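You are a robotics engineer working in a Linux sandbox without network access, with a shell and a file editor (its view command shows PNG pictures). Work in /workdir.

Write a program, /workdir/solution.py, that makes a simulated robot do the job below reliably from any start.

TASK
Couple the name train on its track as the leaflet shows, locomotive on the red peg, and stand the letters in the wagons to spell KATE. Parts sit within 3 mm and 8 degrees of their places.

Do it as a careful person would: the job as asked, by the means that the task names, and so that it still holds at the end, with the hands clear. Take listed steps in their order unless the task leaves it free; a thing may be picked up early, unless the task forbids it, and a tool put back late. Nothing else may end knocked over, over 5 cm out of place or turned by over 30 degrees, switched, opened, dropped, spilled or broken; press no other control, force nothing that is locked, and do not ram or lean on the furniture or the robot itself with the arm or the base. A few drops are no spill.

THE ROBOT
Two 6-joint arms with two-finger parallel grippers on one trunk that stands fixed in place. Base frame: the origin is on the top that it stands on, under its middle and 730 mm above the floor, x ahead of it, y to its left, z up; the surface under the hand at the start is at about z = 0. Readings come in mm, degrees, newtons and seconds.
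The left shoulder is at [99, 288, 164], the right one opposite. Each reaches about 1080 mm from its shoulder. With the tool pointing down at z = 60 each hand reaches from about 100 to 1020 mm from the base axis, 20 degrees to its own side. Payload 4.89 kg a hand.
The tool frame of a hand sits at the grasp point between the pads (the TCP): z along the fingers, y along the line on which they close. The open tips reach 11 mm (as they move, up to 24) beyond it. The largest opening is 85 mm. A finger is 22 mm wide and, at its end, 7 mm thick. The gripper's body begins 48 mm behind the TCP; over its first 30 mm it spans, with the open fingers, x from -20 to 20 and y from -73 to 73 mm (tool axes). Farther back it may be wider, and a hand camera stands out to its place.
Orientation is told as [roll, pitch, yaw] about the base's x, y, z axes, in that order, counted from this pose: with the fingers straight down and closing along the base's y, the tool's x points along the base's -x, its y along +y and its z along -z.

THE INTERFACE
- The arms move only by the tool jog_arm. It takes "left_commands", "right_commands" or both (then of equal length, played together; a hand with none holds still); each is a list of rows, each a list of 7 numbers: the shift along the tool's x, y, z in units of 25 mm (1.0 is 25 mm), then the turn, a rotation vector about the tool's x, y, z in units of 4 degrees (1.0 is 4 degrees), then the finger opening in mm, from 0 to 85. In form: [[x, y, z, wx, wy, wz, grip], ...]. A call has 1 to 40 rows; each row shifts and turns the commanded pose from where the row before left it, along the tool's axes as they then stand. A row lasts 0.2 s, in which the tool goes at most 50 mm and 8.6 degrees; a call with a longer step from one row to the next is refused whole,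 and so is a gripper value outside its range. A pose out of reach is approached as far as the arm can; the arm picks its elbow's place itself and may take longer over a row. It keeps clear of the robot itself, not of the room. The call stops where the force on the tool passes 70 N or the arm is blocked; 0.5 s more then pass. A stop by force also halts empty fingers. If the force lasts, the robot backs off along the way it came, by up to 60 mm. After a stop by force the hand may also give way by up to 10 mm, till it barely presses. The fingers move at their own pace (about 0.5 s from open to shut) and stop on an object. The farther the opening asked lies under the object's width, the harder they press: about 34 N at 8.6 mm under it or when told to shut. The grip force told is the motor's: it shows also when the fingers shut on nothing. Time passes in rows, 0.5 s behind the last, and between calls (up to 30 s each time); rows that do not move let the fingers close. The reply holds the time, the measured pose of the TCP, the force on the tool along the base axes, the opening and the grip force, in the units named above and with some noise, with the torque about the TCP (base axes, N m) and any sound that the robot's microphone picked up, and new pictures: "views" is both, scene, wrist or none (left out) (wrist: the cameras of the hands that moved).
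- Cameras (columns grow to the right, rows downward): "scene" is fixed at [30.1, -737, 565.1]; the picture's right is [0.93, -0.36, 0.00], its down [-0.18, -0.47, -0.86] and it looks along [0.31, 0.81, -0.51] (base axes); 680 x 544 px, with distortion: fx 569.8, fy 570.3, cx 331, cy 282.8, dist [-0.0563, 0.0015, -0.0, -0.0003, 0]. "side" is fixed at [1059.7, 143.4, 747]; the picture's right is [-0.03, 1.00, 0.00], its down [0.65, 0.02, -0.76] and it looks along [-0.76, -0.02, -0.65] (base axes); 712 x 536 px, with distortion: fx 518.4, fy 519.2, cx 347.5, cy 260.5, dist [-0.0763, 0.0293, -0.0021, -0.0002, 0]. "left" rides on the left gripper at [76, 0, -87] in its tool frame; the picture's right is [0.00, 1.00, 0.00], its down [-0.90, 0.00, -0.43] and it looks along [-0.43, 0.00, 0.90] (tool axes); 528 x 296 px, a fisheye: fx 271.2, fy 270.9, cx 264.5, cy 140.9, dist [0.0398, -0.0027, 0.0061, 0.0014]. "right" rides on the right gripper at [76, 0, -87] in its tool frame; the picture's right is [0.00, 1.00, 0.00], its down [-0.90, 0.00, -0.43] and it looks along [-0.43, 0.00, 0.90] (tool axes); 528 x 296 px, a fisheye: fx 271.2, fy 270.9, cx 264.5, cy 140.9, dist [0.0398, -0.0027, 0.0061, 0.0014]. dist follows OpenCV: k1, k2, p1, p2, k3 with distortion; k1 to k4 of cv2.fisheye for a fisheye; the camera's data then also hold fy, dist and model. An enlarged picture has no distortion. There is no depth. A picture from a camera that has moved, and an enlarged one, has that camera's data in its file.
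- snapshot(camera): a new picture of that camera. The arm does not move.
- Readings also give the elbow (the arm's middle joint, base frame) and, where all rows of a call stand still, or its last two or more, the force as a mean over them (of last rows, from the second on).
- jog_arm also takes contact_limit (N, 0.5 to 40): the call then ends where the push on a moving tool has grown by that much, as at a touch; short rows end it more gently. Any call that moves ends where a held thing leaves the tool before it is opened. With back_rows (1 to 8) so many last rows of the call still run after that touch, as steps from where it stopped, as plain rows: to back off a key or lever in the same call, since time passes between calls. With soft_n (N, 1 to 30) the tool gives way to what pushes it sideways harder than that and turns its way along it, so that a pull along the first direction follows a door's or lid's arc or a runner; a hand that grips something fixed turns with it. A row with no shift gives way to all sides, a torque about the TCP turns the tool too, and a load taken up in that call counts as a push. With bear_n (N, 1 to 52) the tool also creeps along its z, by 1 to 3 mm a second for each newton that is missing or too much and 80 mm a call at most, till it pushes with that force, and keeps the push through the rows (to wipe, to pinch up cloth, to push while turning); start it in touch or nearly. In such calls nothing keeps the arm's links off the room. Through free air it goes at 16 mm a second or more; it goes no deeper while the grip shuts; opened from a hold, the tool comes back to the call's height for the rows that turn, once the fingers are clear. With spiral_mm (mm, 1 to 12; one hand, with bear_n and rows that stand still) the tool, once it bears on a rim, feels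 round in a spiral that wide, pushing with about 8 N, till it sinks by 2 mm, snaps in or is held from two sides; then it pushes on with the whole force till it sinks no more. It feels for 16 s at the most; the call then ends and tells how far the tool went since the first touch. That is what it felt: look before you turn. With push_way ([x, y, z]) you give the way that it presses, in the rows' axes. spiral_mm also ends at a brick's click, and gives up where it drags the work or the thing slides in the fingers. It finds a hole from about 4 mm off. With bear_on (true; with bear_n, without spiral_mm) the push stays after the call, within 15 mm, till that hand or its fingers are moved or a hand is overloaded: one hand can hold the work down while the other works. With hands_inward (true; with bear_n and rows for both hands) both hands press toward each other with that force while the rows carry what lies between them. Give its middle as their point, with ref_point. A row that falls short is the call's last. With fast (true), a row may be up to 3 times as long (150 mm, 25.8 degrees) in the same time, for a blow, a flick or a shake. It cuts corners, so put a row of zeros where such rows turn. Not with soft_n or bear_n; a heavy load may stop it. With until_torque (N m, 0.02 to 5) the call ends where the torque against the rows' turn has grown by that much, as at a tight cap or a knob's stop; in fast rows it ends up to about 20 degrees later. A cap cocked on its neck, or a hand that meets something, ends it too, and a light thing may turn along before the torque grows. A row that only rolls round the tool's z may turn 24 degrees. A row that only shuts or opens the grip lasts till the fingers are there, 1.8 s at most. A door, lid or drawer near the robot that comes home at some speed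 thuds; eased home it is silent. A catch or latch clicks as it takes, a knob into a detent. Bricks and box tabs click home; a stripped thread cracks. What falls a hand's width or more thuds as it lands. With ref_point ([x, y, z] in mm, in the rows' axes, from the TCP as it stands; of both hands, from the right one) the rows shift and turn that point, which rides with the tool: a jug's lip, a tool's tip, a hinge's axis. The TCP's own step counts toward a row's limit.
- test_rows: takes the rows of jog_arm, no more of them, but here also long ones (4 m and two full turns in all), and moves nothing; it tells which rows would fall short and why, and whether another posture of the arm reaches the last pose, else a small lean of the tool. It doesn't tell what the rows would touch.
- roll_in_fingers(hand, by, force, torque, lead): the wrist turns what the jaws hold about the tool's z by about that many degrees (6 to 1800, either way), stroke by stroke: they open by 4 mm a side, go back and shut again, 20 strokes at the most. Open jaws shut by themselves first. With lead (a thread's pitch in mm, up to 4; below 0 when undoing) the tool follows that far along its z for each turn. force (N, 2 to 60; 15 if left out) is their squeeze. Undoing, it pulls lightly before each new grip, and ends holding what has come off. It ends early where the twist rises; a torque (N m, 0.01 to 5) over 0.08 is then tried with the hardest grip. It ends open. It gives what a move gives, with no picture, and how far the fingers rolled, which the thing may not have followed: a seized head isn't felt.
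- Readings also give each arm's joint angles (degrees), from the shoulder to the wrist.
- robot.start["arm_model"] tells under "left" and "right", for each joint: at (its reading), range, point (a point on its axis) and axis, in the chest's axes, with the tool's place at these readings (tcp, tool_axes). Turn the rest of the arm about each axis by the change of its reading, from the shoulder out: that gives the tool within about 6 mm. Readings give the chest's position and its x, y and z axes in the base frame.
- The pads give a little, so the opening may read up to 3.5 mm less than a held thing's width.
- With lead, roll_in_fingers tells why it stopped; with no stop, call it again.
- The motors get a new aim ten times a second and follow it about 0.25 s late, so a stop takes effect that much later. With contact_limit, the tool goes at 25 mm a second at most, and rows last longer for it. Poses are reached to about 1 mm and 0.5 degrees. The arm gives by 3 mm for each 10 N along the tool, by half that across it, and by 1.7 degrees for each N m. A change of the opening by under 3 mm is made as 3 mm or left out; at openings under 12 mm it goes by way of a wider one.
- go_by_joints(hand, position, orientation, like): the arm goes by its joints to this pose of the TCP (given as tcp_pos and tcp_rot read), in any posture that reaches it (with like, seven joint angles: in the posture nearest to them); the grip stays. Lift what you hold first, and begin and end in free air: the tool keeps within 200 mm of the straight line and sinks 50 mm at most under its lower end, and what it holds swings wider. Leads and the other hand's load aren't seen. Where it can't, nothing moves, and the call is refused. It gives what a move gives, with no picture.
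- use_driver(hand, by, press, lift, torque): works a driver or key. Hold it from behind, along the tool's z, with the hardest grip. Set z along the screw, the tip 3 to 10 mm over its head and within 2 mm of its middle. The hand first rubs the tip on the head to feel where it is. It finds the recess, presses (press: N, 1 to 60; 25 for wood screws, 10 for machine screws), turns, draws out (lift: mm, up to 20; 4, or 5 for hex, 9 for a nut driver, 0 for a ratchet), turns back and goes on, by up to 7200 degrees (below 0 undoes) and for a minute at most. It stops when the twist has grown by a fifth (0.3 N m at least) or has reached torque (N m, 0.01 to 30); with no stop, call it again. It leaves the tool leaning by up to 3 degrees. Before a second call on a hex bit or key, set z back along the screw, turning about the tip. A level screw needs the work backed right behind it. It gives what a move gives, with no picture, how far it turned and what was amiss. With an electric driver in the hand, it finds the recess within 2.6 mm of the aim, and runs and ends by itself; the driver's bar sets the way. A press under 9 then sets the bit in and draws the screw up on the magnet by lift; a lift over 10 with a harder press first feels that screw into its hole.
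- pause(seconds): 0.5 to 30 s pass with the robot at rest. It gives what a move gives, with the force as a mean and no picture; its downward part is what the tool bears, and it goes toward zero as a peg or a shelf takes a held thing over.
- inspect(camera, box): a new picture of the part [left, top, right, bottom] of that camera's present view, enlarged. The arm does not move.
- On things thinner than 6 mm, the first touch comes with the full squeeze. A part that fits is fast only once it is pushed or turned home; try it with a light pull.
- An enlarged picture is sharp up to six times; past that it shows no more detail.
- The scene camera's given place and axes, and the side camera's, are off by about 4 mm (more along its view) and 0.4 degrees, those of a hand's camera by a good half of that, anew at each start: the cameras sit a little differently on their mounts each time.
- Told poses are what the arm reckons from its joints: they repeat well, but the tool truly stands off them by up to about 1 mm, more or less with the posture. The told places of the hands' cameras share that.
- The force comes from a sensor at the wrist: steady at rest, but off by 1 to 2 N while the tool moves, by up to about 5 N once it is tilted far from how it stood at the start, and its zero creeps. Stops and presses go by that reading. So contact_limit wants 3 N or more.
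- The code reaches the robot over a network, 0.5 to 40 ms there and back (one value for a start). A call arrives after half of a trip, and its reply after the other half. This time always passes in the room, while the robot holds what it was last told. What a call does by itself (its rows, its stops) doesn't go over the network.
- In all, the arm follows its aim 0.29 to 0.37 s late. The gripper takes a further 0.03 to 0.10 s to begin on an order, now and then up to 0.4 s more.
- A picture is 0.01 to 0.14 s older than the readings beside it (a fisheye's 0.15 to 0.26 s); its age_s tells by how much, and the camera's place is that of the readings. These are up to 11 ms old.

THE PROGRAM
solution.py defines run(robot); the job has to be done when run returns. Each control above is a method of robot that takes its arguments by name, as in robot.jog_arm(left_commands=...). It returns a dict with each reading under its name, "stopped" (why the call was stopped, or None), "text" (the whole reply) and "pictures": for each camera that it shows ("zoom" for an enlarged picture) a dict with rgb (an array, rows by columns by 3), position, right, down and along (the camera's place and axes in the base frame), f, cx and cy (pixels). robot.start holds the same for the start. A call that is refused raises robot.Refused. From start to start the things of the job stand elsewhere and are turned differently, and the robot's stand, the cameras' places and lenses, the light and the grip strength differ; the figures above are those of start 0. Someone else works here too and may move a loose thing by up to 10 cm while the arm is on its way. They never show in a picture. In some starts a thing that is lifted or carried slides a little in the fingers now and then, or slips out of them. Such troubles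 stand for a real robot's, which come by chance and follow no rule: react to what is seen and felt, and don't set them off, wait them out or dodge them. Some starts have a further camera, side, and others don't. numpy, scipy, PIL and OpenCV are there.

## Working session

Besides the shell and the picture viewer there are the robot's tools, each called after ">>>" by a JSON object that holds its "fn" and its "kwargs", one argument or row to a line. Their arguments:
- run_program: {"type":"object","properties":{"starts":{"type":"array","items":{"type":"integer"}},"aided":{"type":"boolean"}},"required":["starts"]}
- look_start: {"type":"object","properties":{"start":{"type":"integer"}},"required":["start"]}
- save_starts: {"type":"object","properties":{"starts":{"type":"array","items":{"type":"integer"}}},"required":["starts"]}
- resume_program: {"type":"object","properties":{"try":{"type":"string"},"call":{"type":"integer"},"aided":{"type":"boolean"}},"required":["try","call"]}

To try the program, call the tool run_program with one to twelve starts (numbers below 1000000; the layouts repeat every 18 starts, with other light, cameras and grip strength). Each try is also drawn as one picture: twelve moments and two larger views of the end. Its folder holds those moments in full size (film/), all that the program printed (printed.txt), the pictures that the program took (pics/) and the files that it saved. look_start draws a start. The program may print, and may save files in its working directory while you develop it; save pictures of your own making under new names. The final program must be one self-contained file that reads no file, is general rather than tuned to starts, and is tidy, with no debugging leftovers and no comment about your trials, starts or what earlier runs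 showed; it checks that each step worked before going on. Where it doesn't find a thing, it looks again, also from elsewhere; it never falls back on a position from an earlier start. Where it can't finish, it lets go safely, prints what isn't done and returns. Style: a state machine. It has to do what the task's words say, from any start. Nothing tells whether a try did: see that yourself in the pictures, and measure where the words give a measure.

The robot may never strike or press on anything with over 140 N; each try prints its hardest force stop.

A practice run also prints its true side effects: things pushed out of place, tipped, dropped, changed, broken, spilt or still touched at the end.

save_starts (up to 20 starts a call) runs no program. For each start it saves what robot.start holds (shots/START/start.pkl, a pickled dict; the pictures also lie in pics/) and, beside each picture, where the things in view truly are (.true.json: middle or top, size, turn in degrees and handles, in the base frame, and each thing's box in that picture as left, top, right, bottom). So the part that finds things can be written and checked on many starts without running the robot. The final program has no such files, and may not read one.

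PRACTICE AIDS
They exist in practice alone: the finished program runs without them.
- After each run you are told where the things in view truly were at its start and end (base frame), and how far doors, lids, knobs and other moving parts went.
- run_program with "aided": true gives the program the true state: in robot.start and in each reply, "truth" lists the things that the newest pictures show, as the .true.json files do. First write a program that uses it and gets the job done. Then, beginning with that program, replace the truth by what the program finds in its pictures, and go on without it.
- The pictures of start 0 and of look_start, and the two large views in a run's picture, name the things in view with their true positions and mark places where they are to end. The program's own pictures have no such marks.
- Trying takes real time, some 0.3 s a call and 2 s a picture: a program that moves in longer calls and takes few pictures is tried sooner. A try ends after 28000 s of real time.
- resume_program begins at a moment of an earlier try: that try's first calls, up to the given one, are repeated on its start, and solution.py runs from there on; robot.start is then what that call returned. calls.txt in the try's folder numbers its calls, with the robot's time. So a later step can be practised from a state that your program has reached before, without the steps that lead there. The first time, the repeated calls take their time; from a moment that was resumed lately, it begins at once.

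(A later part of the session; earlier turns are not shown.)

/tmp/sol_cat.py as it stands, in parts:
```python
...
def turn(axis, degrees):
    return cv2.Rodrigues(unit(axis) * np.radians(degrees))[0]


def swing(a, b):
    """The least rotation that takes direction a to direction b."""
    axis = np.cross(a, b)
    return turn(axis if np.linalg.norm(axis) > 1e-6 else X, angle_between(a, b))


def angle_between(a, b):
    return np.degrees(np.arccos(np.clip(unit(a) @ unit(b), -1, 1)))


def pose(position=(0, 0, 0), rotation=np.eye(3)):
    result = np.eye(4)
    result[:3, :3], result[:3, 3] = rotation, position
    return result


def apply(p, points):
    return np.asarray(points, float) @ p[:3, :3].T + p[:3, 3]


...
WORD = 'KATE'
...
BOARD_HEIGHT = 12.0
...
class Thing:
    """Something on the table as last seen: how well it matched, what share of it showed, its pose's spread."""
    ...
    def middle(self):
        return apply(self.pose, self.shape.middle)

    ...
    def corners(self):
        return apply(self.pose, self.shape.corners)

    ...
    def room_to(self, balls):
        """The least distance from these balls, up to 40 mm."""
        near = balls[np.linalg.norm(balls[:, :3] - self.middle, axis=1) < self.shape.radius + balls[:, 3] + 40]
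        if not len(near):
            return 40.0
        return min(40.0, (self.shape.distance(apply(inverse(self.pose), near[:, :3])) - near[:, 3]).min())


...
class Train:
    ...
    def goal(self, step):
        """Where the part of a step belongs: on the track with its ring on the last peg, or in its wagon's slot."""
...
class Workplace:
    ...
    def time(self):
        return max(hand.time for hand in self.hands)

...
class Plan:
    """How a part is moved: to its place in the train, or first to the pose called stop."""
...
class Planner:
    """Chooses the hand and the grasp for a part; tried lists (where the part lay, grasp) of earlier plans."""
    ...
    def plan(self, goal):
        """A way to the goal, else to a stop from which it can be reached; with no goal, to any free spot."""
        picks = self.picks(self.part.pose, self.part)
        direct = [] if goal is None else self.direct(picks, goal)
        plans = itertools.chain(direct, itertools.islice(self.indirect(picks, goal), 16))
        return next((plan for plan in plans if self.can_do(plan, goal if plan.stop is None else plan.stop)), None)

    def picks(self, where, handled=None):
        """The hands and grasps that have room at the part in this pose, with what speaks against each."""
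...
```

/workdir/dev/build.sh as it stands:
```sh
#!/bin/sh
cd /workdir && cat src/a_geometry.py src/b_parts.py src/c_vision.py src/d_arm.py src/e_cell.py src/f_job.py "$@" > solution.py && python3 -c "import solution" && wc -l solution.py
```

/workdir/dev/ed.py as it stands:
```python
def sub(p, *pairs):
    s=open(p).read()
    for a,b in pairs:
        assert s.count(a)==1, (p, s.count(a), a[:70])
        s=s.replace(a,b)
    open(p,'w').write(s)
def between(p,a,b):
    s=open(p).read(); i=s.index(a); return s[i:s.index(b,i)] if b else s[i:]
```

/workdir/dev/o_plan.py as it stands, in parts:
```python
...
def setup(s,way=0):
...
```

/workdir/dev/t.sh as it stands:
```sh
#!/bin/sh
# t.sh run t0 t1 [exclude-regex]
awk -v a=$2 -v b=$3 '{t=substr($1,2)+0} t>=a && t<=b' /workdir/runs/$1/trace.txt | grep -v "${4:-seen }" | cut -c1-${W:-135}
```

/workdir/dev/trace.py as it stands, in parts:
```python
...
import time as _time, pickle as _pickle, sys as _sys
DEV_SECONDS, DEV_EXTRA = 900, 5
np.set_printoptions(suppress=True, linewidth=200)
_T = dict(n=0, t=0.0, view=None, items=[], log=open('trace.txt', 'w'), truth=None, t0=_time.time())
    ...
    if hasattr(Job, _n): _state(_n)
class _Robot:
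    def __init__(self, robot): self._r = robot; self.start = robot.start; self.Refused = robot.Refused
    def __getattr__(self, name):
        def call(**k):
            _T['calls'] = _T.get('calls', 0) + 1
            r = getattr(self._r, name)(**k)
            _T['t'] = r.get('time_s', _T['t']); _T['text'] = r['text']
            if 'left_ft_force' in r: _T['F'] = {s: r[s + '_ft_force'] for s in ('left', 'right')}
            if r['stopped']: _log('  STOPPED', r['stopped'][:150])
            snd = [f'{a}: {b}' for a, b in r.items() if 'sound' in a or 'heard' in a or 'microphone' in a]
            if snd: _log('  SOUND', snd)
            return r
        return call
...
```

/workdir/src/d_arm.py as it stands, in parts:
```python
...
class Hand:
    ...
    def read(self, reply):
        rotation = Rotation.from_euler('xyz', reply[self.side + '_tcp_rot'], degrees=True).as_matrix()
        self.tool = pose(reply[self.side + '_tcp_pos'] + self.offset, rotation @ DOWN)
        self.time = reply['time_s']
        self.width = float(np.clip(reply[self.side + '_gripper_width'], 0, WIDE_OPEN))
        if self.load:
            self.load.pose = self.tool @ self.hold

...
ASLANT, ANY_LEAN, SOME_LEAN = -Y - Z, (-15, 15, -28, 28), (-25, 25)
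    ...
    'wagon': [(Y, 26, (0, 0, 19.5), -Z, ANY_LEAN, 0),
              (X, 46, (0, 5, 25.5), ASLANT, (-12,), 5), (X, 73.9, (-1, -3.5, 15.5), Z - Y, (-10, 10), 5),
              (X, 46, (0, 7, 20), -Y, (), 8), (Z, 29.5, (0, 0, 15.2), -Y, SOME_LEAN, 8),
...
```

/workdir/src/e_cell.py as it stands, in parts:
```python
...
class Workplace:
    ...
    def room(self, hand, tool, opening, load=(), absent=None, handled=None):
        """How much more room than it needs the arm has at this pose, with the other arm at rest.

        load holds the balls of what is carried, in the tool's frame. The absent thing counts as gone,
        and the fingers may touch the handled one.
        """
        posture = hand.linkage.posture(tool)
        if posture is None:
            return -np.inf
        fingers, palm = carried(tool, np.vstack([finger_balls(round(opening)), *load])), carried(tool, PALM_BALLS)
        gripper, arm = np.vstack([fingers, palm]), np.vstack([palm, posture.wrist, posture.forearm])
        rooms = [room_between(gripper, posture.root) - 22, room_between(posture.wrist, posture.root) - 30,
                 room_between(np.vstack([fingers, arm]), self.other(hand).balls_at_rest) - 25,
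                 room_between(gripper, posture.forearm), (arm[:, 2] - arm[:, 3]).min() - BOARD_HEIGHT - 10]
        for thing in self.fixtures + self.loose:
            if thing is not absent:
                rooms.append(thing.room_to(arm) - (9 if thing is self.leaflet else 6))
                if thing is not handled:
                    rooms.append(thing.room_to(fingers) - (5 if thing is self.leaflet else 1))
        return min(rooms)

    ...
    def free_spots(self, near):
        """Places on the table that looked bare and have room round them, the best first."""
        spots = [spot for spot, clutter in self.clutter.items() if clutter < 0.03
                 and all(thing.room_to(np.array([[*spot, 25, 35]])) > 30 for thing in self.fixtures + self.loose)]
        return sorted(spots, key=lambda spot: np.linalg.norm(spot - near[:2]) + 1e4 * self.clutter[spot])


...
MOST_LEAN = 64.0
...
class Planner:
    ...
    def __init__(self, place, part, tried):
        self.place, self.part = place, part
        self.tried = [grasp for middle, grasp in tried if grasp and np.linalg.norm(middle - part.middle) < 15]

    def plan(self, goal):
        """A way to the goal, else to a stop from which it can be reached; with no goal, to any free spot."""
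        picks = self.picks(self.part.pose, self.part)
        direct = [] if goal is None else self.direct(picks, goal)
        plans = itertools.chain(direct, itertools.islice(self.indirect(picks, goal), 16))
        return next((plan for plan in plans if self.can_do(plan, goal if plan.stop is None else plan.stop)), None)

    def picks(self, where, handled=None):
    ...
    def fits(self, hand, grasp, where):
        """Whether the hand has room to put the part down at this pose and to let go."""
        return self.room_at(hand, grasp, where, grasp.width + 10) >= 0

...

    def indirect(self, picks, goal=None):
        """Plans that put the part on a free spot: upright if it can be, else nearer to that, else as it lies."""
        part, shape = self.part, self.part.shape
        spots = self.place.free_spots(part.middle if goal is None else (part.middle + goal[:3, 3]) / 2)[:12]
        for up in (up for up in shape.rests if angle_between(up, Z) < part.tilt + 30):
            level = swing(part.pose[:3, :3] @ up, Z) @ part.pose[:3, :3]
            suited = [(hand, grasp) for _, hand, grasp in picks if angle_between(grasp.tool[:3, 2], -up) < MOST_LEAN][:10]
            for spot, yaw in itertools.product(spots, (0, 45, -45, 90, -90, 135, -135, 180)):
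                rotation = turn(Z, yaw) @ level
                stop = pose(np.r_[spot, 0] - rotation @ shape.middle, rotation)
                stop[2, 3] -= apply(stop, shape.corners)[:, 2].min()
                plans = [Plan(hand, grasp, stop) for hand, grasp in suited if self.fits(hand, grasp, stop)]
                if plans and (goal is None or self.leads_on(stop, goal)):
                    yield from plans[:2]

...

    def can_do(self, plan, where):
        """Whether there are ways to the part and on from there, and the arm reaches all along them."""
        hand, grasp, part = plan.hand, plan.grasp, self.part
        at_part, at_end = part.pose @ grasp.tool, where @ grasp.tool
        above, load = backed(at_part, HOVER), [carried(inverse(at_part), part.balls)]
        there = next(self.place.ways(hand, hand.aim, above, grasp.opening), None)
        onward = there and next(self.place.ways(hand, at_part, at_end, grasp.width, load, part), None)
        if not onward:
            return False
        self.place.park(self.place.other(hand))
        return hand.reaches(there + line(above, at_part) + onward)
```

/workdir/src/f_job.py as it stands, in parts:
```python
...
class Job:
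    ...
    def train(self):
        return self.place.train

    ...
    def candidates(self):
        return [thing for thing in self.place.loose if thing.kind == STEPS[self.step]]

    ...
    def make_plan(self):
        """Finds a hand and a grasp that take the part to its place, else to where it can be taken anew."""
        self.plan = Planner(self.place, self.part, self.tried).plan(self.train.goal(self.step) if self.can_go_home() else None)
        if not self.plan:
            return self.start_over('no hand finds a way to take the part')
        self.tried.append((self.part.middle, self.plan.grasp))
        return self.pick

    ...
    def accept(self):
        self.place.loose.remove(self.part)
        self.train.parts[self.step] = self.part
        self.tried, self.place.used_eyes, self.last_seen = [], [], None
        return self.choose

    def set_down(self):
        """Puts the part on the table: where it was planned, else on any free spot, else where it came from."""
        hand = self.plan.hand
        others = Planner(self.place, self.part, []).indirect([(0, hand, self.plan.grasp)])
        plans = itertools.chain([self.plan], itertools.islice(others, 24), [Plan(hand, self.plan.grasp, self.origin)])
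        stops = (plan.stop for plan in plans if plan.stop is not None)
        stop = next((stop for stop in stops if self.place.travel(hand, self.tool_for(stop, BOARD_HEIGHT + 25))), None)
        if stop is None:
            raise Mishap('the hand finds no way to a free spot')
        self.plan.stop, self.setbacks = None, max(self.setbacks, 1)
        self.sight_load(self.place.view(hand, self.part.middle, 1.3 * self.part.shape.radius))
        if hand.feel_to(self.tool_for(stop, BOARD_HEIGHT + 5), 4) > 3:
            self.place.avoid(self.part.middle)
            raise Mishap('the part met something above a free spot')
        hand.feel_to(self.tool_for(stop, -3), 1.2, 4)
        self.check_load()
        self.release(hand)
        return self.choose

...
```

```bash
cd /workdir && python3 - <<'E'
import sys; sys.path.insert(0,'dev')
from ed import *
p='src/f_job.py'
sub(p,("""        plans = itertools.chain([self.plan], itertools.islice(others, 24), [Plan(hand, self.plan.grasp, self.origin)])
        stops = (plan.stop for plan in plans if plan.stop is not None)
""","""        stops = itertools.chain([] if self.setbacks else [self.plan.stop],
                                (plan.stop for plan in itertools.islice(others, 24)), [self.origin])
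"""),("""        self.plan.stop, self.setbacks = None, max(self.setbacks, 1)
""",""))
E
cat > dev/o_fall.py <<'E'
from o_plan import *
rng=np.random.default_rng(int(sys.argv[1])); bad=0
for it in range(int(sys.argv[2])):
    s=int(rng.integers(18)); job=setup(s,s); P=job.place; step=int(rng.integers(9))
    for k in range(step):
        job.step=k; job.part=min(job.candidates(),key=job.awkwardness); job.part.pose=job.train.goal(k); job.accept()
    job.step=step; part=job.part=min(job.candidates(),key=job.awkwardness); a,b=part.middle,job.train.goal(step)[:3,3]
    while True:
        up=part.shape.rests[rng.integers(1,len(part.shape.rests))]; R=turn(Z,rng.uniform(0,360))@swing(up,Z)
        c=a+(b-a)*rng.uniform(0,1)+rng.normal(0,35,3); c[2]=0
        part.pose=pose(c-R@part.shape.middle,R); part.pose[2,3]-=part.corners[:,2].min()
        if all(t.room_to(part.balls)>0 for t in P.fixtures+P.loose if t is not part) and np.linalg.norm(c[:2]-(99,288))>130 and np.linalg.norm(c[:2]-(99,-288))>130: break
    out=[f'{it} L{s} st{step} {part.kind} {part.middle.round()} tilt{part.tilt:.0f}']; t0=time.time(); ok=False
    for rep in range(5):
        n=len(Planner(P,part,[]).picks(part.pose,part)); st=job.make_plan()
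        if st!=job.pick:
            out.append(f'FAIL picks {n} rooms '+' '.join(f'{t.kind}:{t.room_to(part.balls):.0f}' for t in P.fixtures+P.loose if t is not part and t.room_to(part.balls)<40)); break
        G=job.plan.grasp; out.append(f"{job.plan.hand.side[0]}{G.width:.0f}({n})")
        if job.plan.stop is None: ok=True; break
        part.pose=job.plan.stop; out[-1]+=f'>{part.tilt:.0f}'
    bad+=not ok
    if not ok or time.time()-t0>8 or len(sys.argv)>3: print(f'{time.time()-t0:.0f}s',*out,flush=True)
print('bad',bad)
E
cd dev; cd ..; (timeout 550 python3 -c "import sys; sys.path.insert(0,'dev'); sys.argv=['x','1','30','v']; exec(open('dev/o_fall.py').read())" > /tmp/f1.txt &  timeout 550 python3 -c "import sys; sys.path.insert(0,'dev'); sys.argv=['x','2','120']; exec(open('dev/o_fall.py').read())" > /tmp/f2.txt; wait); cat /tmp/f1.txt /tmp/f2.txt
```

```text
12s 0 L8 st4 wagon [425. 313.  15.] tilt180 r74(42)>107 l74(44)>107 l74(54)>107 r74(48)>107 l74(54)>107
2s 1 L5 st8 E [ 392. -292.    4.] tilt90 r51(18)>90 l30(32)
15s 2 L0 st1 wagon [221.  61.  18.] tilt107 r74(60)>107 r74(44)>107 r74(52)>107 r74(44)>107 r74(52)>107
12s 3 L5 st4 wagon [265. -68.  18.] tilt107 l46(36)>107 l74(48)>107 l74(44)>107 l74(48)>107 r30(44)>107
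10s 4 L4 st4 wagon [330.  41.  18.] tilt107 r74(46)>107 r74(46)>107 r74(42)>107 l74(46)>107 l30(42)>107
1s 5 L6 st8 E [ 479. -223.    4.] tilt90 r30(30)
11s 6 L7 st4 wagon [368. 196.  15.] tilt180 r74(44)>107 l74(46)>107 r74(50)>107 r74(52)>107 r74(54)>107
4s 7 L5 st0 locomotive [455. 313.  28.] tilt180 l65(20)>96 l64(48)>0 l23(64)
4s 8 L14 st5 K [ 418. -259.    4.] tilt90 r51(14)>90 l34(34)>0 l8(56)
12s 9 L13 st3 wagon [326. 191.  18.] tilt107 r74(44)>107 l74(40)>107 r74(54)>107 r74(54)>107 r74(54)>107
13s 10 L13 st2 wagon [426. 323.  18.] tilt107 l74(48)>107 l74(40)>107 l74(50)>107 l74(52)>107 l74(50)>107
6s 11 L5 st0 locomotive [395. 165.  28.] tilt180 l65(30)>96 r65(40)>96 l64(48)
11s 12 L4 st4 wagon [385.  66.  18.] tilt107 l74(60)>107 l74(58)>107 l74(60)>107 l74(58)>107 l30(60)>107
7s 13 L5 st4 wagon [284. 175.  18.] tilt107 l74(40)>107 r74(48)>107 r74(54)>107 l74(50)>107 l74(26)>107
2s 14 L6 st8 E [ 371. -170.    4.] tilt90 r30(32)>90 r30(32)
11s 15 L16 st2 wagon [361. 249.  18.] tilt107 l74(38)>107 l74(52)>107 l74(58)>107 r74(58)>107 l74(58)>107
1s 16 L0 st5 K [ 398. -211.    4.] tilt90 l34(34)
1s 17 L5 st6 A [ 334. -372.    4.] tilt90 l24(26)
4s 18 L8 st5 K [ 356. -258.    4.] tilt90 r51(16)>90 r34(26)>0 l8(40)
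11s 19 L10 st1 wagon [175.  16.  15.] tilt180 l74(54)>107 l74(56)>107 l74(50)>107 l74(58)>107 l74(50)>107
8s 20 L5 st4 wagon [284. 225.  15.] tilt180 l74(48)>107 l74(58)>107 l74(52)>107 l74(56)>107 l74(32)>107
9s 21 L0 st2 wagon [306. 271.  18.] tilt107 l74(44)>107 l74(40)>107 l74(54)>107 l74(52)>107 l74(54)>107
9s 22 L4 st4 wagon [345.  78.  18.] tilt107 l74(56)>107 l74(56)>107 l74(56)>107 l74(56)>107 l74(56)>107
2s 23 L6 st0 locomotive [398. 465.  17.] tilt96 l57(19)>96 r64(36)
8s 24 L13 st3 wagon [254. 221.  15.] tilt180 l74(54)>107 l74(54)>107 l74(58)>107 r74(52)>107 l74(58)>107
2s 25 L2 st0 locomotive [437. 254.  17.] tilt96 l65(32)>96 r64(42)
1s 26 L9 st5 K [ 301. -406.    4.] tilt90 l51(6)>90 r34(32)
3s 27 L17 st8 E [ 452. -244.    4.] tilt90 r30(24)>90 r30(32)>0 r8(46)
7s 28 L6 st4 wagon [278. 465.  18.] tilt107 l74(28)>107 l74(34)>107 l74(52)>107 l74(56)>107 r74(44)>107
3s 29 L14 st5 K [ 325. -113.    4.] tilt90 r51(24)>90 l34(36)>0 l8(56)
bad 16
11s 0 L15 st2 wagon [251. 317.  18.] tilt107 l74(32)>107 l74(54)>107 l74(46)>107 l74(50)>107 l74(46)>107
16s 2 L17 st2 wagon [451. 114.  15.] tilt180 l74(40)>107 l74(48)>107 l74(56)>107 l74(48)>107 l30(56)>107
11s 3 L10 st4 wagon [247. 167.  15.] tilt180 l74(60)>107 l74(58)>107 l74(44)>107 l74(50)>107 l74(56)>107
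10s 4 L10 st3 wagon [305. 218.  18.] tilt107 r74(42)>107 l74(52)>107 l74(50)>107 l74(46)>107 r74(36)>107
10s 10 L1 st2 wagon [275. 102.  18.] tilt107 l74(60)>107 l74(56)>107 l74(50)>107 l74(48)>107 l74(54)>107
17s 12 L13 st3 wagon [287. 371.  18.] tilt107 l46(32)>107 l74(52)>107 l74(58)>107 l74(56)>107 l74(48)>107
14s 13 L12 st4 wagon [433. 325.  15.] tilt180 l74(50)>107 l74(42)>107 l74(58)>107 l74(52)>107 l74(48)>107
14s 14 L3 st2 wagon [195. 107.  18.] tilt107 r74(48)>107 l74(58)>107 l74(60)>107 l74(58)>107 l74(60)>107
14s 18 L12 st2 wagon [235.   1.  18.] tilt107 l74(52)>107 l74(54)>107 l74(46)>107 l74(54)>107 l74(46)>107
15s 19 L7 st2 wagon [286. 122.  18.] tilt107 l74(56)>107 l74(44)>107 r74(56)>107 l30(44)>107 r74(56)>107
13s 20 L11 st3 wagon [287. -43.  18.] tilt107 l74(48)>107 l74(52)>107 l74(48)>107 l74(52)>107 l74(48)>107
8s 23 L2 st4 wagon [301.  -8.  18.] tilt107 l74(56)>107 l74(48)>107 l74(46)>107 r46(38)>107 r30(46)>107
7s 24 L15 st4 wagon [362. 327.  18.] tilt107 l74(30)>107 l74(46)>107 l74(50)>107 r74(52)>107 r74(40)>107
9s 25 L8 st3 wagon [458. 374.  15.] tilt180 l74(30)>107 l74(46)>107 l74(50)>107 r74(60)>107 r74(56)>107
0s 27 L13 st5 K [ 419. -315.    4.] tilt90 FAIL picks 0 rooms E:1
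7s 28 L2 st2 wagon [287. 115.  18.] tilt107 r74(50)>107 l74(54)>107 l74(48)>107 l74(52)>107 l74(48)>107
10s 30 L11 st1 wagon [460.  43.  18.] tilt107 r46(40)>107 l74(52)>107 l74(52)>107 l74(56)>107 l74(54)>107
7s 33 L2 st4 wagon [302. -69.  18.] tilt107 l74(46)>107 l74(48)>107 l74(44)>107 l30(48)>107 r30(44)>107
6s 34 L11 st4 wagon [493. 297.  18.] tilt107 l74(36)>107 l74(36)>107 l74(54)>107 l74(56)>107 r74(48)>107
13s 38 L14 st1 wagon [281. 103.  18.] tilt107 r74(48)>107 r74(60)>107 l74(52)>107 l74(58)>107 l74(56)>107
13s 39 L8 st1 wagon [351. 226.  18.] tilt107 l46(34)>107 l74(54)>107 r74(60)>107 l74(54)>107 r74(60)>107
7s 40 L8 st1 wagon [321. 249.  15.] tilt180 FAIL picks 44 rooms 
6s 47 L10 st1 wagon [160.  44.  15.] tilt180 l74(52)>107 l74(54)>107 l74(42)>107 l74(54)>107 l74(42)>107
8s 49 L2 st1 wagon [193.  94.  18.] tilt107 r74(44)>107 l74(56)>107 l74(58)>107 l74(56)>107 l74(58)>107
6s 53 L11 st4 wagon [465. 248.  18.] tilt107 l74(52)>107 l74(54)>107 l74(56)>107 l74(48)>107 l74(52)>107
8s 54 L17 st3 wagon [390. 348.  18.] tilt107 l74(44)>107 l74(52)>107 l74(58)>107 l74(60)>107 l74(58)>107
6s 56 L0 st2 wagon [250. 259.  18.] tilt107 l74(42)>107 l74(46)>107 l74(58)>107 r74(58)>107 l74(58)>107
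6s 57 L7 st1 wagon [303. -73.  15.] tilt180 l74(28)>107 l74(44)>107 l74(46)>107 l74(44)>107 l74(46)>107
8s 58 L10 st1 wagon [194.   7.  18.] tilt107 l74(48)>107 l74(44)>107 l74(48)>107 l74(46)>107 l74(46)>107
7s 59 L10 st2 wagon [375.  89.  15.] tilt180 r74(34)>107 l74(52)>107 l74(44)>107 l74(56)>107 l74(56)>107
6s 60 L5 st4 wagon [ 254. -108.   18.] tilt107 l74(60)>107 l46(42)>107 r46(36)>107 l74(42)>107 l74(38)>107
6s 61 L2 st2 wagon [342.  75.  18.] tilt107 r46(26)>107 r74(46)>107 r74(52)>107 r74(46)>107 r74(52)>107
7s 62 L10 st4 wagon [217. 120.  15.] tilt180 r74(52)>107 l74(50)>107 l74(48)>107 l74(44)>107 l74(48)>107
6s 64 L9 st7 T [ 295. -298.    4.] tilt90 l34(4)>90 FAIL picks 20 rooms 
6s 65 L6 st3 wagon [276. 364.  18.] tilt107 r74(18)>107 l74(54)>107 l74(52)>107 l74(54)>107 l74(52)>107
7s 66 L16 st3 wagon [261. 284.  18.] tilt107 r74(42)>107 r74(46)>107 l74(52)>107 l74(44)>107 l74(46)>107
8s 69 L6 st3 wagon [325. 324.  18.] tilt107 l74(48)>107 l74(42)>107 l74(46)>107 l74(50)>107 l74(46)>107
9s 70 L6 st3 wagon [262. 243.  15.] tilt180 l74(38)>107 l74(40)>107 l74(50)>107 l74(40)>107 l74(50)>107
6s 71 L3 st3 wagon [238. 300.  15.] tilt180 l74(12)>107 l74(56)>107 l74(58)>107 l74(58)>107 l74(58)>107
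7s 73 L10 st4 wagon [243. 289.  18.] tilt107 l74(32)>107 l74(46)>107 l74(52)>107 l74(28)>107 l74(56)>107
7s 79 L6 st1 wagon [270. 194.  15.] tilt180 r74(24)>107 l74(54)>107 l74(46)>107 l74(42)>107 l74(46)>107
8s 80 L6 st3 wagon [293. 338.  15.] tilt180 r74(36)>107 r74(48)>107 r74(56)>107 l74(58)>107 l74(58)>107
6s 81 L9 st1 wagon [176. 136.  18.] tilt107 l74(52)>107 l74(46)>107 r74(56)>107 l74(46)>107 l74(56)>107
6s 86 L15 st1 wagon [192.  87.  18.] tilt107 l74(48)>107 l74(56)>107 l74(42)>107 l74(52)>107 l30(42)>107
8s 87 L6 st3 wagon [262. 364.  18.] tilt107 r74(30)>107 l74(28)>107 l74(52)>107 r74(60)>107 l74(52)>107
7s 89 L13 st4 wagon [469. 171.  15.] tilt180 l74(30)>107 l74(54)>107 l74(56)>107 l74(52)>107 l74(40)>107
6s 91 L9 st1 wagon [148.  69.  18.] tilt107 l74(54)>107 l74(54)>107 l74(48)>107 l74(54)>107 l74(48)>107
6s 92 L11 st1 wagon [421.  85.  18.] tilt107 l74(40)>107 l74(36)>107 l74(42)>107 l74(36)>107 l74(42)>107
0s 93 L11 st7 T [ 347. -254.    4.] tilt90 FAIL picks 0 rooms track:4 wagon:21 L:36
10s 95 L7 st4 wagon [389. 235.  18.] tilt107 l74(54)>107 r74(58)>107 r74(58)>107 r74(46)>107 r74(58)>107
7s 98 L12 st1 wagon [192.  82.  18.] tilt107 l74(56)>107 r74(56)>107 l74(58)>107 r74(56)>107 l74(58)>107
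12s 102 L10 st1 wagon [179.  55.  18.] tilt107 r74(42)>107 l74(42)>107 l74(54)>107 l74(58)>107 l74(54)>107
11s 103 L12 st2 wagon [156. 118.  15.] tilt180 l74(48)>107 l74(48)>107 l74(56)>107 l74(48)>107 l74(56)>107
8s 104 L17 st3 wagon [452. 390.  15.] tilt180 l74(40)>107 l74(52)>107 r74(52)>107 l74(52)>107 r74(52)>107
```

```bash
cd /workdir && python3 - <<'E'
import sys; sys.path.insert(0,'dev')
from ed import *
p='src/e_cell.py'
sub(p,(between(p,"    def indirect(self","    def can_do"),'''    def stops(self, where, picks, spots, most_tilt):
        """For the part in this pose: lists of plans that put it on one of the spots, the most upright first."""
        shape = self.part.shape
        for up in (up for up in shape.rests if angle_between(up, Z) < most_tilt):
            level = swing(where[:3, :3] @ up, Z) @ where[:3, :3]
            suited = [(hand, grasp) for _, hand, grasp in picks if angle_between(grasp.tool[:3, 2], -up) < MOST_LEAN][:10]
            for spot, yaw in itertools.product(spots, (0, 45, -45, 90, -90, 135, -135, 180)):
                rotation = turn(Z, yaw) @ level
                stop = pose(np.r_[spot, 0] - rotation @ shape.middle, rotation)
                stop[2, 3] -= apply(stop, shape.corners)[:, 2].min()
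                plans = (Plan(hand, grasp, stop) for hand, grasp in suited if self.fits(hand, grasp, stop))
                if plans := list(itertools.islice(plans, 2)):
                    yield plans

    def indirect(self, picks, goal=None):
        """Plans that put the part on a free spot: upright if it can be, else nearer to that, else as it lies."""
        part = self.part
        spots = self.place.free_spots(part.middle if goal is None else (part.middle + goal[:3, 3]) / 2)[:12]
        for plans in self.stops(part.pose, picks, spots, part.tilt + 30):
            if goal is None or self.leads_on(plans[0].stop, goal):
                yield from plans

    def leads_on(self, stop, goal):
        """Whether the part can be taken from this stop to its goal, or at least be turned toward upright."""
        picks, there = self.picks(stop), Thing(self.part.kind, stop)
        return (any(self.fits(hand, grasp, goal) for _, hand, grasp in picks)
                or any(self.stops(stop, picks, [there.middle[:2]], there.tilt - 30)))

'''),("- BOARD_HEIGHT - 10]","- BOARD_HEIGHT - 4]"))
sub('src/d_arm.py',("(X, 46, (0, 5, 25.5), ASLANT, (-12,), 5)","(X, 46, (0, 5, 25.5), ASLANT, (-4, -12), 5)"))
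E
cat > dev/r.sh <<'E'
#!/bin/sh
# r.sh script args...
cd /workdir; f=$1; shift
python3 -c "import sys; sys.path.insert(0,'dev'); exec(compile(open('dev/$f').read(),'$f','exec'))" "$@"
E
chmod +x dev/r.sh; (timeout 550 dev/r.sh o_fall.py 1 24 v > /tmp/f1.txt & timeout 550 dev/r.sh o_fall.py 2 150 > /tmp/f2.txt; wait); cat /tmp/f1.txt; echo; head -30 /tmp/f2.txt
```

```text
5s 0 L8 st4 wagon [425. 313.  15.] tilt180 r74(42)>107 l46(52)>0 r26(76)
1s 1 L5 st8 E [ 392. -292.    4.] tilt90 r51(18)>90 l30(32)
4s 2 L0 st1 wagon [221.  61.  18.] tilt107 r46(68)>0 l26(64)
4s 3 L5 st4 wagon [265. -68.  18.] tilt107 l46(40)>0 r26(66)
6s 4 L4 st4 wagon [330.  41.  18.] tilt107 r74(46)>107 r46(48)>0 r26(76)
1s 5 L6 st8 E [ 479. -223.    4.] tilt90 r30(30)
7s 6 L7 st4 wagon [368. 196.  15.] tilt180 r74(44)>107 l46(48)>0 r26(62)
5s 7 L5 st0 locomotive [455. 313.  28.] tilt180 l65(20)>96 l64(48)>0 l23(64)
3s 8 L14 st5 K [ 418. -259.    4.] tilt90 r51(14)>90 l34(34)>0 l8(56)
7s 9 L13 st3 wagon [326. 191.  18.] tilt107 l74(44)>107 r46(52)>0 r26(74)
3s 10 L13 st2 wagon [426. 323.  18.] tilt107 l46(52)>0 l26(58)
5s 11 L5 st0 locomotive [395. 165.  28.] tilt180 l65(30)>96 l64(42)>0 r23(44)
4s 12 L4 st4 wagon [385.  66.  18.] tilt107 l46(62)>0 r26(64)
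5s 13 L5 st4 wagon [284. 175.  18.] tilt107 l74(40)>107 r46(52)>0 r26(64)
1s 14 L6 st8 E [ 371. -170.    4.] tilt90 r30(32)>90 r30(32)
4s 15 L16 st2 wagon [361. 249.  18.] tilt107 l46(42)>0 r26(54)
1s 16 L0 st5 K [ 398. -211.    4.] tilt90 l34(34)
1s 17 L5 st6 A [ 334. -372.    4.] tilt90 l24(28)
3s 18 L8 st5 K [ 356. -258.    4.] tilt90 r51(16)>90 r34(26)>0 l8(40)
6s 19 L10 st1 wagon [175.  16.  15.] tilt180 l74(54)>107 r46(64)>0 l26(50)
7s 20 L5 st4 wagon [284. 225.  15.] tilt180 l74(48)>107 l46(62)>0 r26(70)
4s 21 L0 st2 wagon [306. 271.  18.] tilt107 r46(48)>0 l26(68)
4s 22 L4 st4 wagon [345.  78.  18.] tilt107 l46(62)>0 r26(68)
1s 23 L6 st0 locomotive [398. 465.  17.] tilt96 l57(19)>96 r64(36)
bad 0

8s 10 L1 st2 wagon [275. 102.  18.] tilt107 l74(60)>107 l46(60)>0 r26(60)
9s 23 L2 st4 wagon [301.  -8.  18.] tilt107 l74(56)>107 r46(62)>0 r26(66)
0s 27 L13 st5 K [ 419. -315.    4.] tilt90 FAIL picks 0 rooms E:1
20s 40 L8 st1 wagon [321. 249.  15.] tilt180 FAIL picks 44 rooms 
8s 64 L9 st7 T [ 295. -298.    4.] tilt90 l34(4)>90 FAIL picks 20 rooms 
10s 65 L6 st3 wagon [276. 364.  18.] tilt107 r74(18)>107 FAIL picks 58 rooms track:35
10s 80 L6 st3 wagon [293. 338.  15.] tilt180 r74(36)>107 l46(52)>0 l26(68)
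0s 93 L11 st7 T [ 347. -254.    4.] tilt90 FAIL picks 0 rooms track:4 wagon:21 L:36
8s 109 L17 st4 wagon [467.  -4.  18.] tilt107 l74(52)>107 r46(64)>0 r26(68)
10s 120 L0 st4 wagon [409. 456.  15.] tilt180 l74(34)>107 r46(60)>0 l26(72)
9s 129 L15 st6 A [ 277. -201.    4.] tilt90 FAIL picks 12 rooms track:3 wagon:22
8s 143 L11 st2 wagon [282.  75.  18.] tilt107 l74(32)>107 r46(60)>0 r26(70)
```

```bash
cd /workdir && python3 - <<'E'
import sys; sys.path.insert(0,'dev')
from ed import *
p='src/e_cell.py'
sub(p,("""            suited = [(hand, grasp) for _, hand, grasp in picks if angle_between(grasp.tool[:3, 2], -up) < MOST_LEAN][:10]
""","""            suited = [(hand, grasp) for _, hand, grasp in picks if angle_between(grasp.tool[:3, 2], -up) < MOST_LEAN]
"""),
("""                plans = (Plan(hand, grasp, stop) for hand, grasp in suited if self.fits(hand, grasp, stop))
""","""                promising = [pick for pick in suited if self.dead_ends[pick] < 3][:10]
                plans = (Plan(hand, grasp, stop) for hand, grasp in promising if self.fits(hand, grasp, stop))
"""),
("""        self.place, self.part = place, part
""","""        self.place, self.part, self.dead_ends = place, part, Counter()
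"""),
("""        plans = itertools.chain(direct, itertools.islice(self.indirect(picks, goal), 16))
        return next((plan for plan in plans if self.can_do(plan, goal if plan.stop is None else plan.stop)), None)
""","""        for plan in itertools.chain(direct, itertools.islice(self.indirect(picks, goal), 60)):
            if self.can_do(plan, goal if plan.stop is None else plan.stop):
                return plan
            self.dead_ends[plan.hand, plan.grasp] += 1
        return None
"""))
E
cat >> dev/o_fall.py <<'E'
E
sed -i 's/^    out=\[f.{it} L/    if ONLY and it not in ONLY: continue\n&/; s/^rng=/import os; ONLY=eval(os.environ.get("ONLY","()"))\nrng=/' dev/o_fall.py; ONLY="(40,64,65,129)" dev/r.sh o_fall.py 2 150 v
```

```text
18s 40 L8 st1 wagon [321. 249.  15.] tilt180 r74(44)>107 r46(60)>0 l26(74)
4s 64 L9 st7 T [ 295. -298.    4.] tilt90 l34(4)>90 l51(20)>90 l34(24)
17s 65 L6 st3 wagon [276. 364.  18.] tilt107 r74(18)>107 l74(58)>107 r46(52)>0 l26(80)
6s 129 L15 st6 A [ 277. -201.    4.] tilt90 r24(12)>90 l24(36)
bad 0
```

```bash
cd /workdir && python3 - <<'E'
import sys; sys.path.insert(0,'dev')
from ed import *
sub('dev/trace.py',("DEV_SECONDS, DEV_EXTRA = 900, 5","DEV_SECONDS, DEV_EXTRA = 1300, 14\nDEV_LETGO = (0.0, 0.0, 0)  # chance per carry of a vehicle, of a letter, and most times: practice of the recovery"),
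("""            r = getattr(self._r, name)(**k)
""","""            r = _let_go(self._r, k) if name == 'jog_arm' else None
            r = r or getattr(self._r, name)(**k)
"""),
("class _Robot:\n","""def _let_go(robot, k):
    job = _T['job']
    if 'rng' not in _T: _T['rng'] = np.random.default_rng(int(robot.start['pictures']['scene']['rgb'].sum())); _T['lets'] = 0
    if _T.get('state') != 'put_in_place' or 'contact_limit' in k or not job.place.loads or _T.get('carry') is job.plan: return None
    key = job.plan.hand.side + '_commands'
    if key not in k or len(k[key]) < 8: return None
    _T['carry'] = job.plan
    if _T['lets'] >= DEV_LETGO[2] or _T['rng'].random() >= DEV_LETGO[job.part.kind in WORD]: return None
    _T['lets'] += 1
    rows = [list(r) for r in k[key][:_T['rng'].integers(3, len(k[key]) - 1)]]
    for r in rows[-2:]: r[6] = min(job.plan.grasp.width + 25, 85)
    robot.jog_arm(**{key: rows})
    r = dict(robot.jog_arm(**{key: [[0] * 7]})); r['stopped'] = 'practice: let go'
    print(f"[{_T['t']:.0f}] practice let go of {job.part.kind} at", r[job.plan.hand.side + '_tcp_pos'])
    return r
class _Robot:
"""))
E
dev/build.sh dev/trace.py; rm -f trace.txt
```

```text
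1839 solution.py
```

>>> {"fn": "run_program", "kwargs": {
  "starts": [23,24,27,32,16,17]
}}

```text
start 23: the program ran to its end; ended at 654 s after 370 calls; force stops 0; side effects: none; picture: runs/010_start23/film.png
truly, at the start (base frame, mm): train track middle [340.0, -83.0, 17.0], turned -95.0 degrees; toy locomotive middle [492.0, 450.0, 17.0], turned -168.0 degrees; toy wagon middle [500.0, 256.0, 27.0], turned 123.0 degrees; toy wagon middle [454.0, 168.0, 27.0], turned -3.0 degrees; toy wagon middle [247.0, 312.0, 20.0], turned -74.0 degrees; toy wagon middle [322.0, 300.0, 27.0], turned 111.0 degrees; purple letter middle [435.0, -364.0, 30.0], turned -91.0 degrees; red letter middle [360.0, -362.0, 30.0], turned -91.0 degrees; green letter middle [357.0, -462.0, 30.0], turned -91.0 degrees; yellow letter middle [282.0, -460.0, 30.0], turned -91.0 degrees; name train leaflet middle [618.0, -109.0, 133.0], turned -89.0 degrees; pink letter middle [432.0, -463.0, 30.0], turned -91.0 degrees; wagon board middle [394.0, 259.0, 6.0], turned -90.0 degrees; letter board middle [353.0, -412.0, 6.0], turned -91.0 degrees
truly, at the end (base frame, mm): train track middle [340.0, -83.0, 17.0], turned -95.0 degrees; toy locomotive middle [349.0, 41.0, 40.0], turned -94.0 degrees; toy wagon middle [340.0, -92.0, 26.0], turned -95.0 degrees; toy wagon middle [344.0, -30.0, 26.0], turned -94.0 degrees; toy wagon middle [329.0, -216.0, 26.0], turned -95.0 degrees; toy wagon middle [334.0, -155.0, 26.0], turned -95.0 degrees; purple letter middle [329.0, -217.0, 58.0], turned -95.0 degrees; red letter middle [344.0, -31.0, 58.0], turned -94.0 degrees; green letter middle [334.0, -155.0, 58.0], turned -95.0 degrees; yellow letter middle [340.0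, -93.0, 58.0], turned -95.0 degrees
[157] recover step 0: the train is not where it was
[190] recover step 0: the train is not where it was
[210] set_down step 0: the train is not where it was
end t=654 calls=370 views=101 real=2242 cpu=79 tries=[1, 2, 1, 1, 1, 1, 1, 1, 1, 1] placed=9 rss=175

start 24: the program ran to its end; ended at 614 s after 350 calls; force stops 0; side effects: none; picture: runs/010_start24/film.png
truly, at the start (base frame, mm): train track middle [356.0, 85.0, 17.0], turned -84.0 degrees; toy locomotive middle [467.0, 521.0, 41.0], turned 129.0 degrees; toy wagon middle [214.0, 182.0, 15.0], turned 152.0 degrees; toy wagon middle [240.0, 432.0, 20.0], turned -87.0 degrees; toy wagon middle [307.0, 504.0, 27.0], turned -97.0 degrees; toy wagon middle [433.0, 378.0, 27.0], turned 128.0 degrees; purple letter middle [450.0, -215.0, 30.0], turned -90.0 degrees; red letter middle [375.0, -215.0, 30.0], turned -90.0 degrees; green letter middle [375.0, -315.0, 30.0], turned -90.0 degrees; yellow letter middle [300.0, -315.0, 30.0], turned -90.0 degrees; name train leaflet middle [620.0, 58.0, 133.0], turned -91.0 degrees; wagon board middle [395.0, 434.0, 6.0], turned -76.0 degrees; pink letter middle [450.0, -315.0, 30.0], turned -90.0 degrees; letter board middle [370.0, -265.0, 6.0], turned -90.0 degrees; teal letter middle [300.0, -215.0, 30.0], turned -90.0 degrees
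truly, at the end (base frame, mm): train track middle [356.0, 85.0, 17.0], turned -84.0 degrees; toy locomotive middle [344.0, 209.0, 40.0], turned -84.0 degrees; toy wagon middle [351.0, 138.0, 26.0], turned -84.0 degrees; toy wagon middle [363.0, 14.0, 26.0], turned -85.0 degrees; toy wagon middle [369.0, -48.0, 26.0], turned -85.0 degrees; toy wagon middle [357.0, 76.0, 26.0], turned -85.0 degrees; purple letter middle [369.0, -49.0, 58.0], turned -85.0 degrees; red letter middle [351.0, 137.0, 58.0], turned -85.0 degrees; green letter middle [363.0, 13.0, 58.0], turned -85.0 degrees; yellow letter middle [357.0, 75.0, 58.0], turned -85.0 degrees
[292] set_down step 3: 
end t=614 calls=350 views=98 real=2069 cpu=75 tries=[1, 1, 1, 1, 2, 1, 1, 1, 1, 1] placed=9 rss=178

start 27: the program ran to its end; ended at 604 s after 349 calls; force stops 0; side effects: none; picture: runs/010_start27/film.png
truly, at the start (base frame, mm): train track middle [315.0, -75.0, 17.0], turned -83.0 degrees; toy locomotive middle [138.0, 219.0, 33.0], turned 27.0 degrees; toy wagon middle [185.0, 100.0, 15.0], turned -144.0 degrees; toy wagon middle [505.0, 215.0, 15.0], turned 83.0 degrees; toy wagon middle [206.0, 321.0, 27.0], turned -148.0 degrees; toy wagon middle [347.0, 404.0, 15.0], turned 158.0 degrees; purple letter middle [400.0, -365.0, 30.0], turned -90.0 degrees; red letter middle [325.0, -365.0, 30.0], turned -90.0 degrees; green letter middle [325.0, -465.0, 30.0], turned -90.0 degrees; yellow letter middle [250.0, -465.0, 30.0], turned -90.0 degrees; name train leaflet middle [560.0, -90.0, 133.0], turned -90.0 degrees; pink letter middle [400.0, -465.0, 30.0], turned -90.0 degrees; letter board middle [320.0, -415.0, 6.0], turned -90.0 degrees; teal letter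 middle [250.0, -365.0, 30.0], turned -90.0 degrees; green lead plug middle [319.0, -602.0, 7.0], turned -90.0 degrees
truly, at the end (base frame, mm): train track middle [315.0, -75.0, 17.0], turned -83.0 degrees; toy locomotive middle [302.0, 49.0, 40.0], turned -83.0 degrees; toy wagon middle [310.0, -22.0, 26.0], turned -84.0 degrees; toy wagon middle [317.0, -84.0, 26.0], turned -83.0 degrees; toy wagon middle [324.0, -145.0, 26.0], turned -84.0 degrees; toy wagon middle [331.0, -206.0, 26.0], turned -83.0 degrees; purple letter middle [331.0, -207.0, 58.0], turned -83.0 degrees; red letter middle [310.0, -23.0, 58.0], turned -83.0 degrees; green letter middle [324.0, -146.0, 58.0], turned -84.0 degrees; yellow letter middle [317.0, -85.0, 58.0], turned -83.0 degrees
end t=604 calls=349 views=102 real=1991 cpu=74 tries=[1, 1, 1, 1, 1, 1, 1, 1, 1, 1] placed=9 rss=178

start 32: the program ran to its end; ended at 688 s after 398 calls; force stops 0; side effects: none; picture: runs/010_start32/film.png
truly, at the start (base frame, mm): train track middle [396.0, 8.0, 17.0], turned -94.0 degrees; toy locomotive middle [541.0, 328.0, 17.0], turned 28.0 degrees; toy wagon middle [366.0, 473.0, 27.0], turned -31.0 degrees; toy wagon middle [312.0, 332.0, 27.0], turned -120.0 degrees; toy wagon middle [211.0, 426.0, 21.0], turned 179.0 degrees; toy wagon middle [212.0, 237.0, 16.0], turned 79.0 degrees; purple letter middle [450.0, -265.0, 30.0], turned -90.0 degrees; red letter middle [375.0, -265.0, 30.0], turned -90.0 degrees; green letter middle [375.0, -365.0, 30.0], turned -90.0 degrees; yellow letter middle [300.0, -365.0, 30.0], turned -90.0 degrees; name train leaflet middle [621.0, -8.0, 133.0], turned -90.0 degrees; pink letter middle [450.0, -365.0,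 30.0], turned -90.0 degrees; letter board middle [370.0, -315.0, 6.0], turned -90.0 degrees; wagon board middle [355.0, 374.0, 6.0], turned -94.0 degrees; teal letter middle [300.0, -265.0, 30.0], turned -90.0 degrees
truly, at the end (base frame, mm): train track middle [396.0, 8.0, 17.0], turned -94.0 degrees; toy locomotive middle [405.0, 132.0, 40.0], turned -94.0 degrees; toy wagon middle [387.0, -124.0, 26.0], turned -95.0 degrees; toy wagon middle [395.0, -1.0, 26.0], turned -94.0 degrees; toy wagon middle [392.0, -62.0, 26.0], turned -95.0 degrees; toy wagon middle [400.0, 60.0, 26.0], turned -94.0 degrees; purple letter middle [387.0, -125.0, 58.0], turned -96.0 degrees; red letter middle [399.0, 59.0, 58.0], turned -95.0 degrees; green letter middle [392.0, -64.0, 58.0], turned -95.0 degrees; yellow letter middle [396.0, -1.0, 58.0], turned -94.0 degrees
[144] set_down step 0: 
[186] set_down step 0: 
[375] recover step 3: the arm was stopped on its way
end t=688 calls=398 views=104 real=2320 cpu=88 tries=[1, 3, 1, 1, 2, 1, 1, 1, 1, 1] placed=9 rss=179

start 16: the program ran to its end; ended at 560 s after 327 calls; force stops 0; side effects: none; picture: runs/010_start16/film.png
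truly, at the start (base frame, mm): train track middle [358.0, 31.0, 17.0], turned -88.0 degrees; toy locomotive middle [432.0, 523.0, 29.0], turned 5.0 degrees; toy wagon middle [415.0, 311.0, 27.0], turned -156.0 degrees; toy wagon middle [244.0, -27.0, 15.0], turned 71.0 degrees; toy wagon middle [206.0, 363.0, 15.0], turned -93.0 degrees; toy wagon middle [294.0, 497.0, 20.0], turned -167.0 degrees; purple letter middle [450.0, -265.0, 30.0], turned -90.0 degrees; red letter middle [375.0, -265.0, 30.0], turned -90.0 degrees; green letter middle [375.0, -365.0, 30.0], turned -90.0 degrees; yellow letter middle [300.0, -365.0, 30.0], turned -90.0 degrees; wagon board middle [394.0, 368.0, 6.0], turned -82.0 degrees; pink letter middle [450.0, -365.0, 30.0], turned -90.0 degrees; name train leaflet middle [610.0, 10.0, 133.0], turned -90.0 degrees; letter board middle [370.0, -315.0, 6.0], turned -90.0 degrees; teal letter middle [300.0, -265.0, 30.0], turned -90.0 degrees
truly, at the end (base frame, mm): train track middle [358.0, 31.0, 17.0], turned -88.0 degrees; toy locomotive middle [354.0, 156.0, 40.0], turned -88.0 degrees; toy wagon middle [358.0, 22.0, 26.0], turned -88.0 degrees; toy wagon middle [356.0, 84.0, 26.0], turned -88.0 degrees; toy wagon middle [361.0, -39.0, 26.0], turned -88.0 degrees; toy wagon middle [363.0, -101.0, 26.0], turned -87.0 degrees; purple letter middle [363.0, -102.0, 58.0], turned -88.0 degrees; red letter middle [357.0, 83.0, 58.0], turned -88.0 degrees; green letter middle [361.0, -40.0, 58.0], turned -87.0 degrees; yellow letter middle [358.0, 22.0, 58.0], turned -88.0 degrees
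end t=560 calls=327 views=93 real=1870 cpu=77 tries=[1, 1, 1, 1, 1, 1, 1, 1, 1, 1] placed=9 rss=178

start 17: the program ran to its end; ended at 654 s after 387 calls; force stops 0; side effects: none; picture: runs/010_start17/film.png
truly, at the start (base frame, mm): train track middle [358.0, 32.0, 17.0], turned -65.0 degrees; toy locomotive middle [415.0, 314.0, 41.0], turned 12.0 degrees; toy wagon middle [240.0, 423.0, 27.0], turned 151.0 degrees; toy wagon middle [560.0, 284.0, 15.0], turned 149.0 degrees; toy wagon middle [209.0, 312.0, 21.0], turned -97.0 degrees; toy wagon middle [393.0, 442.0, 27.0], turned 98.0 degrees; purple letter middle [450.0, -265.0, 30.0], turned -90.0 degrees; red letter middle [375.0, -265.0, 30.0], turned -90.0 degrees; green letter middle [375.0, -365.0, 30.0], turned -90.0 degrees; yellow letter middle [300.0, -365.0, 30.0], turned -90.0 degrees; name train leaflet middle [619.0, 0.0, 133.0], turned -90.0 degrees; wagon board middle [345.0, 363.0, 6.0], turned -88.0 degrees; pink letter middle [450.0, -365.0, 30.0], turned -90.0 degrees; letter board middle [370.0, -315.0, 6.0], turned -90.0 degrees; teal letter middle [300.0, -265.0, 30.0], turned -90.0 degrees
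truly, at the end (base frame, mm): train track middle [358.0, 32.0, 17.0], turned -65.0 degrees; toy locomotive middle [305.0, 145.0, 40.0], turned -65.0 degrees; toy wagon middle [415.0, -88.0, 26.0], turned -65.0 degrees; toy wagon middle [363.0, 24.0, 26.0], turned -65.0 degrees; toy wagon middle [336.0, 80.0, 26.0], turned -65.0 degrees; toy wagon middle [389.0, -32.0, 26.0], turned -65.0 degrees; purple letter middle [416.0, -89.0, 58.0], turned -64.0 degrees; red letter middle [337.0, 79.0, 58.0], turned -65.0 degrees; green letter middle [390.0, -33.0, 58.0], turned -65.0 degrees; yellow letter middle [363.0, 23.0, 58.0], turned -65.0 degrees
[194] recover step 1: the train is not where it was
[225] recover step 1: the train is not where it was
[247] set_down step 1: the train is not where it was
end t=654 calls=387 views=105 real=2177 cpu=79 tries=[1, 1, 2, 1, 1, 1, 1, 1, 1, 1] placed=9 rss=177
```

```bash
cd /workdir && W=120 dev/t.sh 010_start23 148 158 | grep -v 'fit loco'; W=120 dev/t.sh 010_start17 186 195 | head -32;  W=140 dev/t.sh 010_start32 372 410 'fit \|find '
```

```text
[154]   travel left [358.  34.  95.] tilt 45 True
[154]   view 22
[154]     find locomotive s0.00 sh0.00 d [-0.02 -0.44 -0.34 -0.58 -0.35  0.47]
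[154]     fit track s0.88 sh0.12 d [-0.82 -0.12  0.16 -0.04 -0.01 -0.05]
[157]   feel left to [357.8  34.8  68.5] off [ 0.2 -0.5  0.9] F [-1.4, 2.0, -0.3]
[157]   view 23
[157]     find locomotive s0.00 sh0.00 d [ 0.04 -0.46 -0.26 -0.6  -0.41  0.51]
[157]     fit track s0.00 sh0.00 d [-0.  0.  0.  0.  0.  0.]
[157] RECOVER step 0 call 84 the train is not where it was
[186]   feel right to [196.1 301.6  48.2] off [-0.6  0.4  0.7] F [0.8, 0.3, 2.5]
[188]   grip 0 -> 25.9 F [0.7, 0.4, 5.0]
[190]   feel right to [195.5 302.   62.8] off [-0.1 -0.3 -0.4] F [1.0, 0.2, 2.1]
[190] PUT_IN_PLACE step 1 call 106 
[194]   travel right [344.  63.  96.] tilt 28 True
[194]   view 31
[194]     fit wagon s0.64 sh0.70 d [-0.12 -0.45 -0.52  0.65 -0.3  -0.17]
[194]     fit wagon s0.48 sh0.71 d [-0.12 -0.38  1.37  0.83 -0.11 -0.18]
[194]     fit wagon s0.33 sh0.71 d [-0.44 -0.23  1.02  1.06  0.11 -0.15]
[194]     find wagon s0.66 sh0.71 d [-0.07 -0.37 -0.71  0.88 -0.39 -0.17]
[194]     fit track s0.75 sh0.17 d [-0.    0.49  0.06 -0.01  0.    0.39]
[194]     fit locomotive s0.35 sh0.49 d [-1.72  0.02  0.04  0.02 -0.04  0.23]
[194] RECOVER step 1 call 109 the train is not where it was
[375]   STOPPED stopped in row 13 (right hand): the held thing left the tool; the commanded pose is now the measured one
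[375]   SOUND ['heard: thud']
[375] RECOVER step 3 call 198 the arm was stopped on its way
[377] LOOK_ROUND step 3 call 200 
[385]   travel right [ 125. -150.  650.] tilt 0 True
[389]   travel left [186. 288. 359.] tilt 6 True
[389]   view 50
[389]     seen wagon [365.5 472.7  25.3] yaw -31.9 tilt 1.1 s0.62 sh1.00
[393]   travel left [254. 270. 359.] tilt 6 True
[393]   view 51
[393]     seen wagon [363.7 472.   26.9] yaw -31.1 tilt 0.3 s0.67 sh1.00
[399]   travel left [260. 344. 359.] tilt 6 True
[399]   view 52
[399]     seen wagon [362.9 471.5  25.9] yaw -30.1 tilt 1.0 s0.64 sh0.90
[404]   travel left [172. 133. 359.] tilt 6 True
[404]   view 53
[404]     seen wagon [214.   46.   18.9] yaw 32.9 tilt 1.3 s0.59 sh0.88
[404] CHOOSE step 3 call 214 
[404] EXAMINE step 3 call 214 wagon [214.   46.   18.9] yaw 32.9 tilt 1.3
[409]   travel left [207. -21. 189.] tilt 20 True
[409]   view 54
[409]     seen wagon [214.6  45.4  15.4] yaw 32.6 tilt 0.4 s0.67 sh1.00
[409] MAKE_PLAN step 3 call 217 wagon [214.6  45.4  15.4] yaw 32.6 tilt 0.4
[409] PICK step 3 call 218 left w26 o48 cost 0.0 z [ 0.  0. -1.] x [-1.  0.  0.] stop None
```

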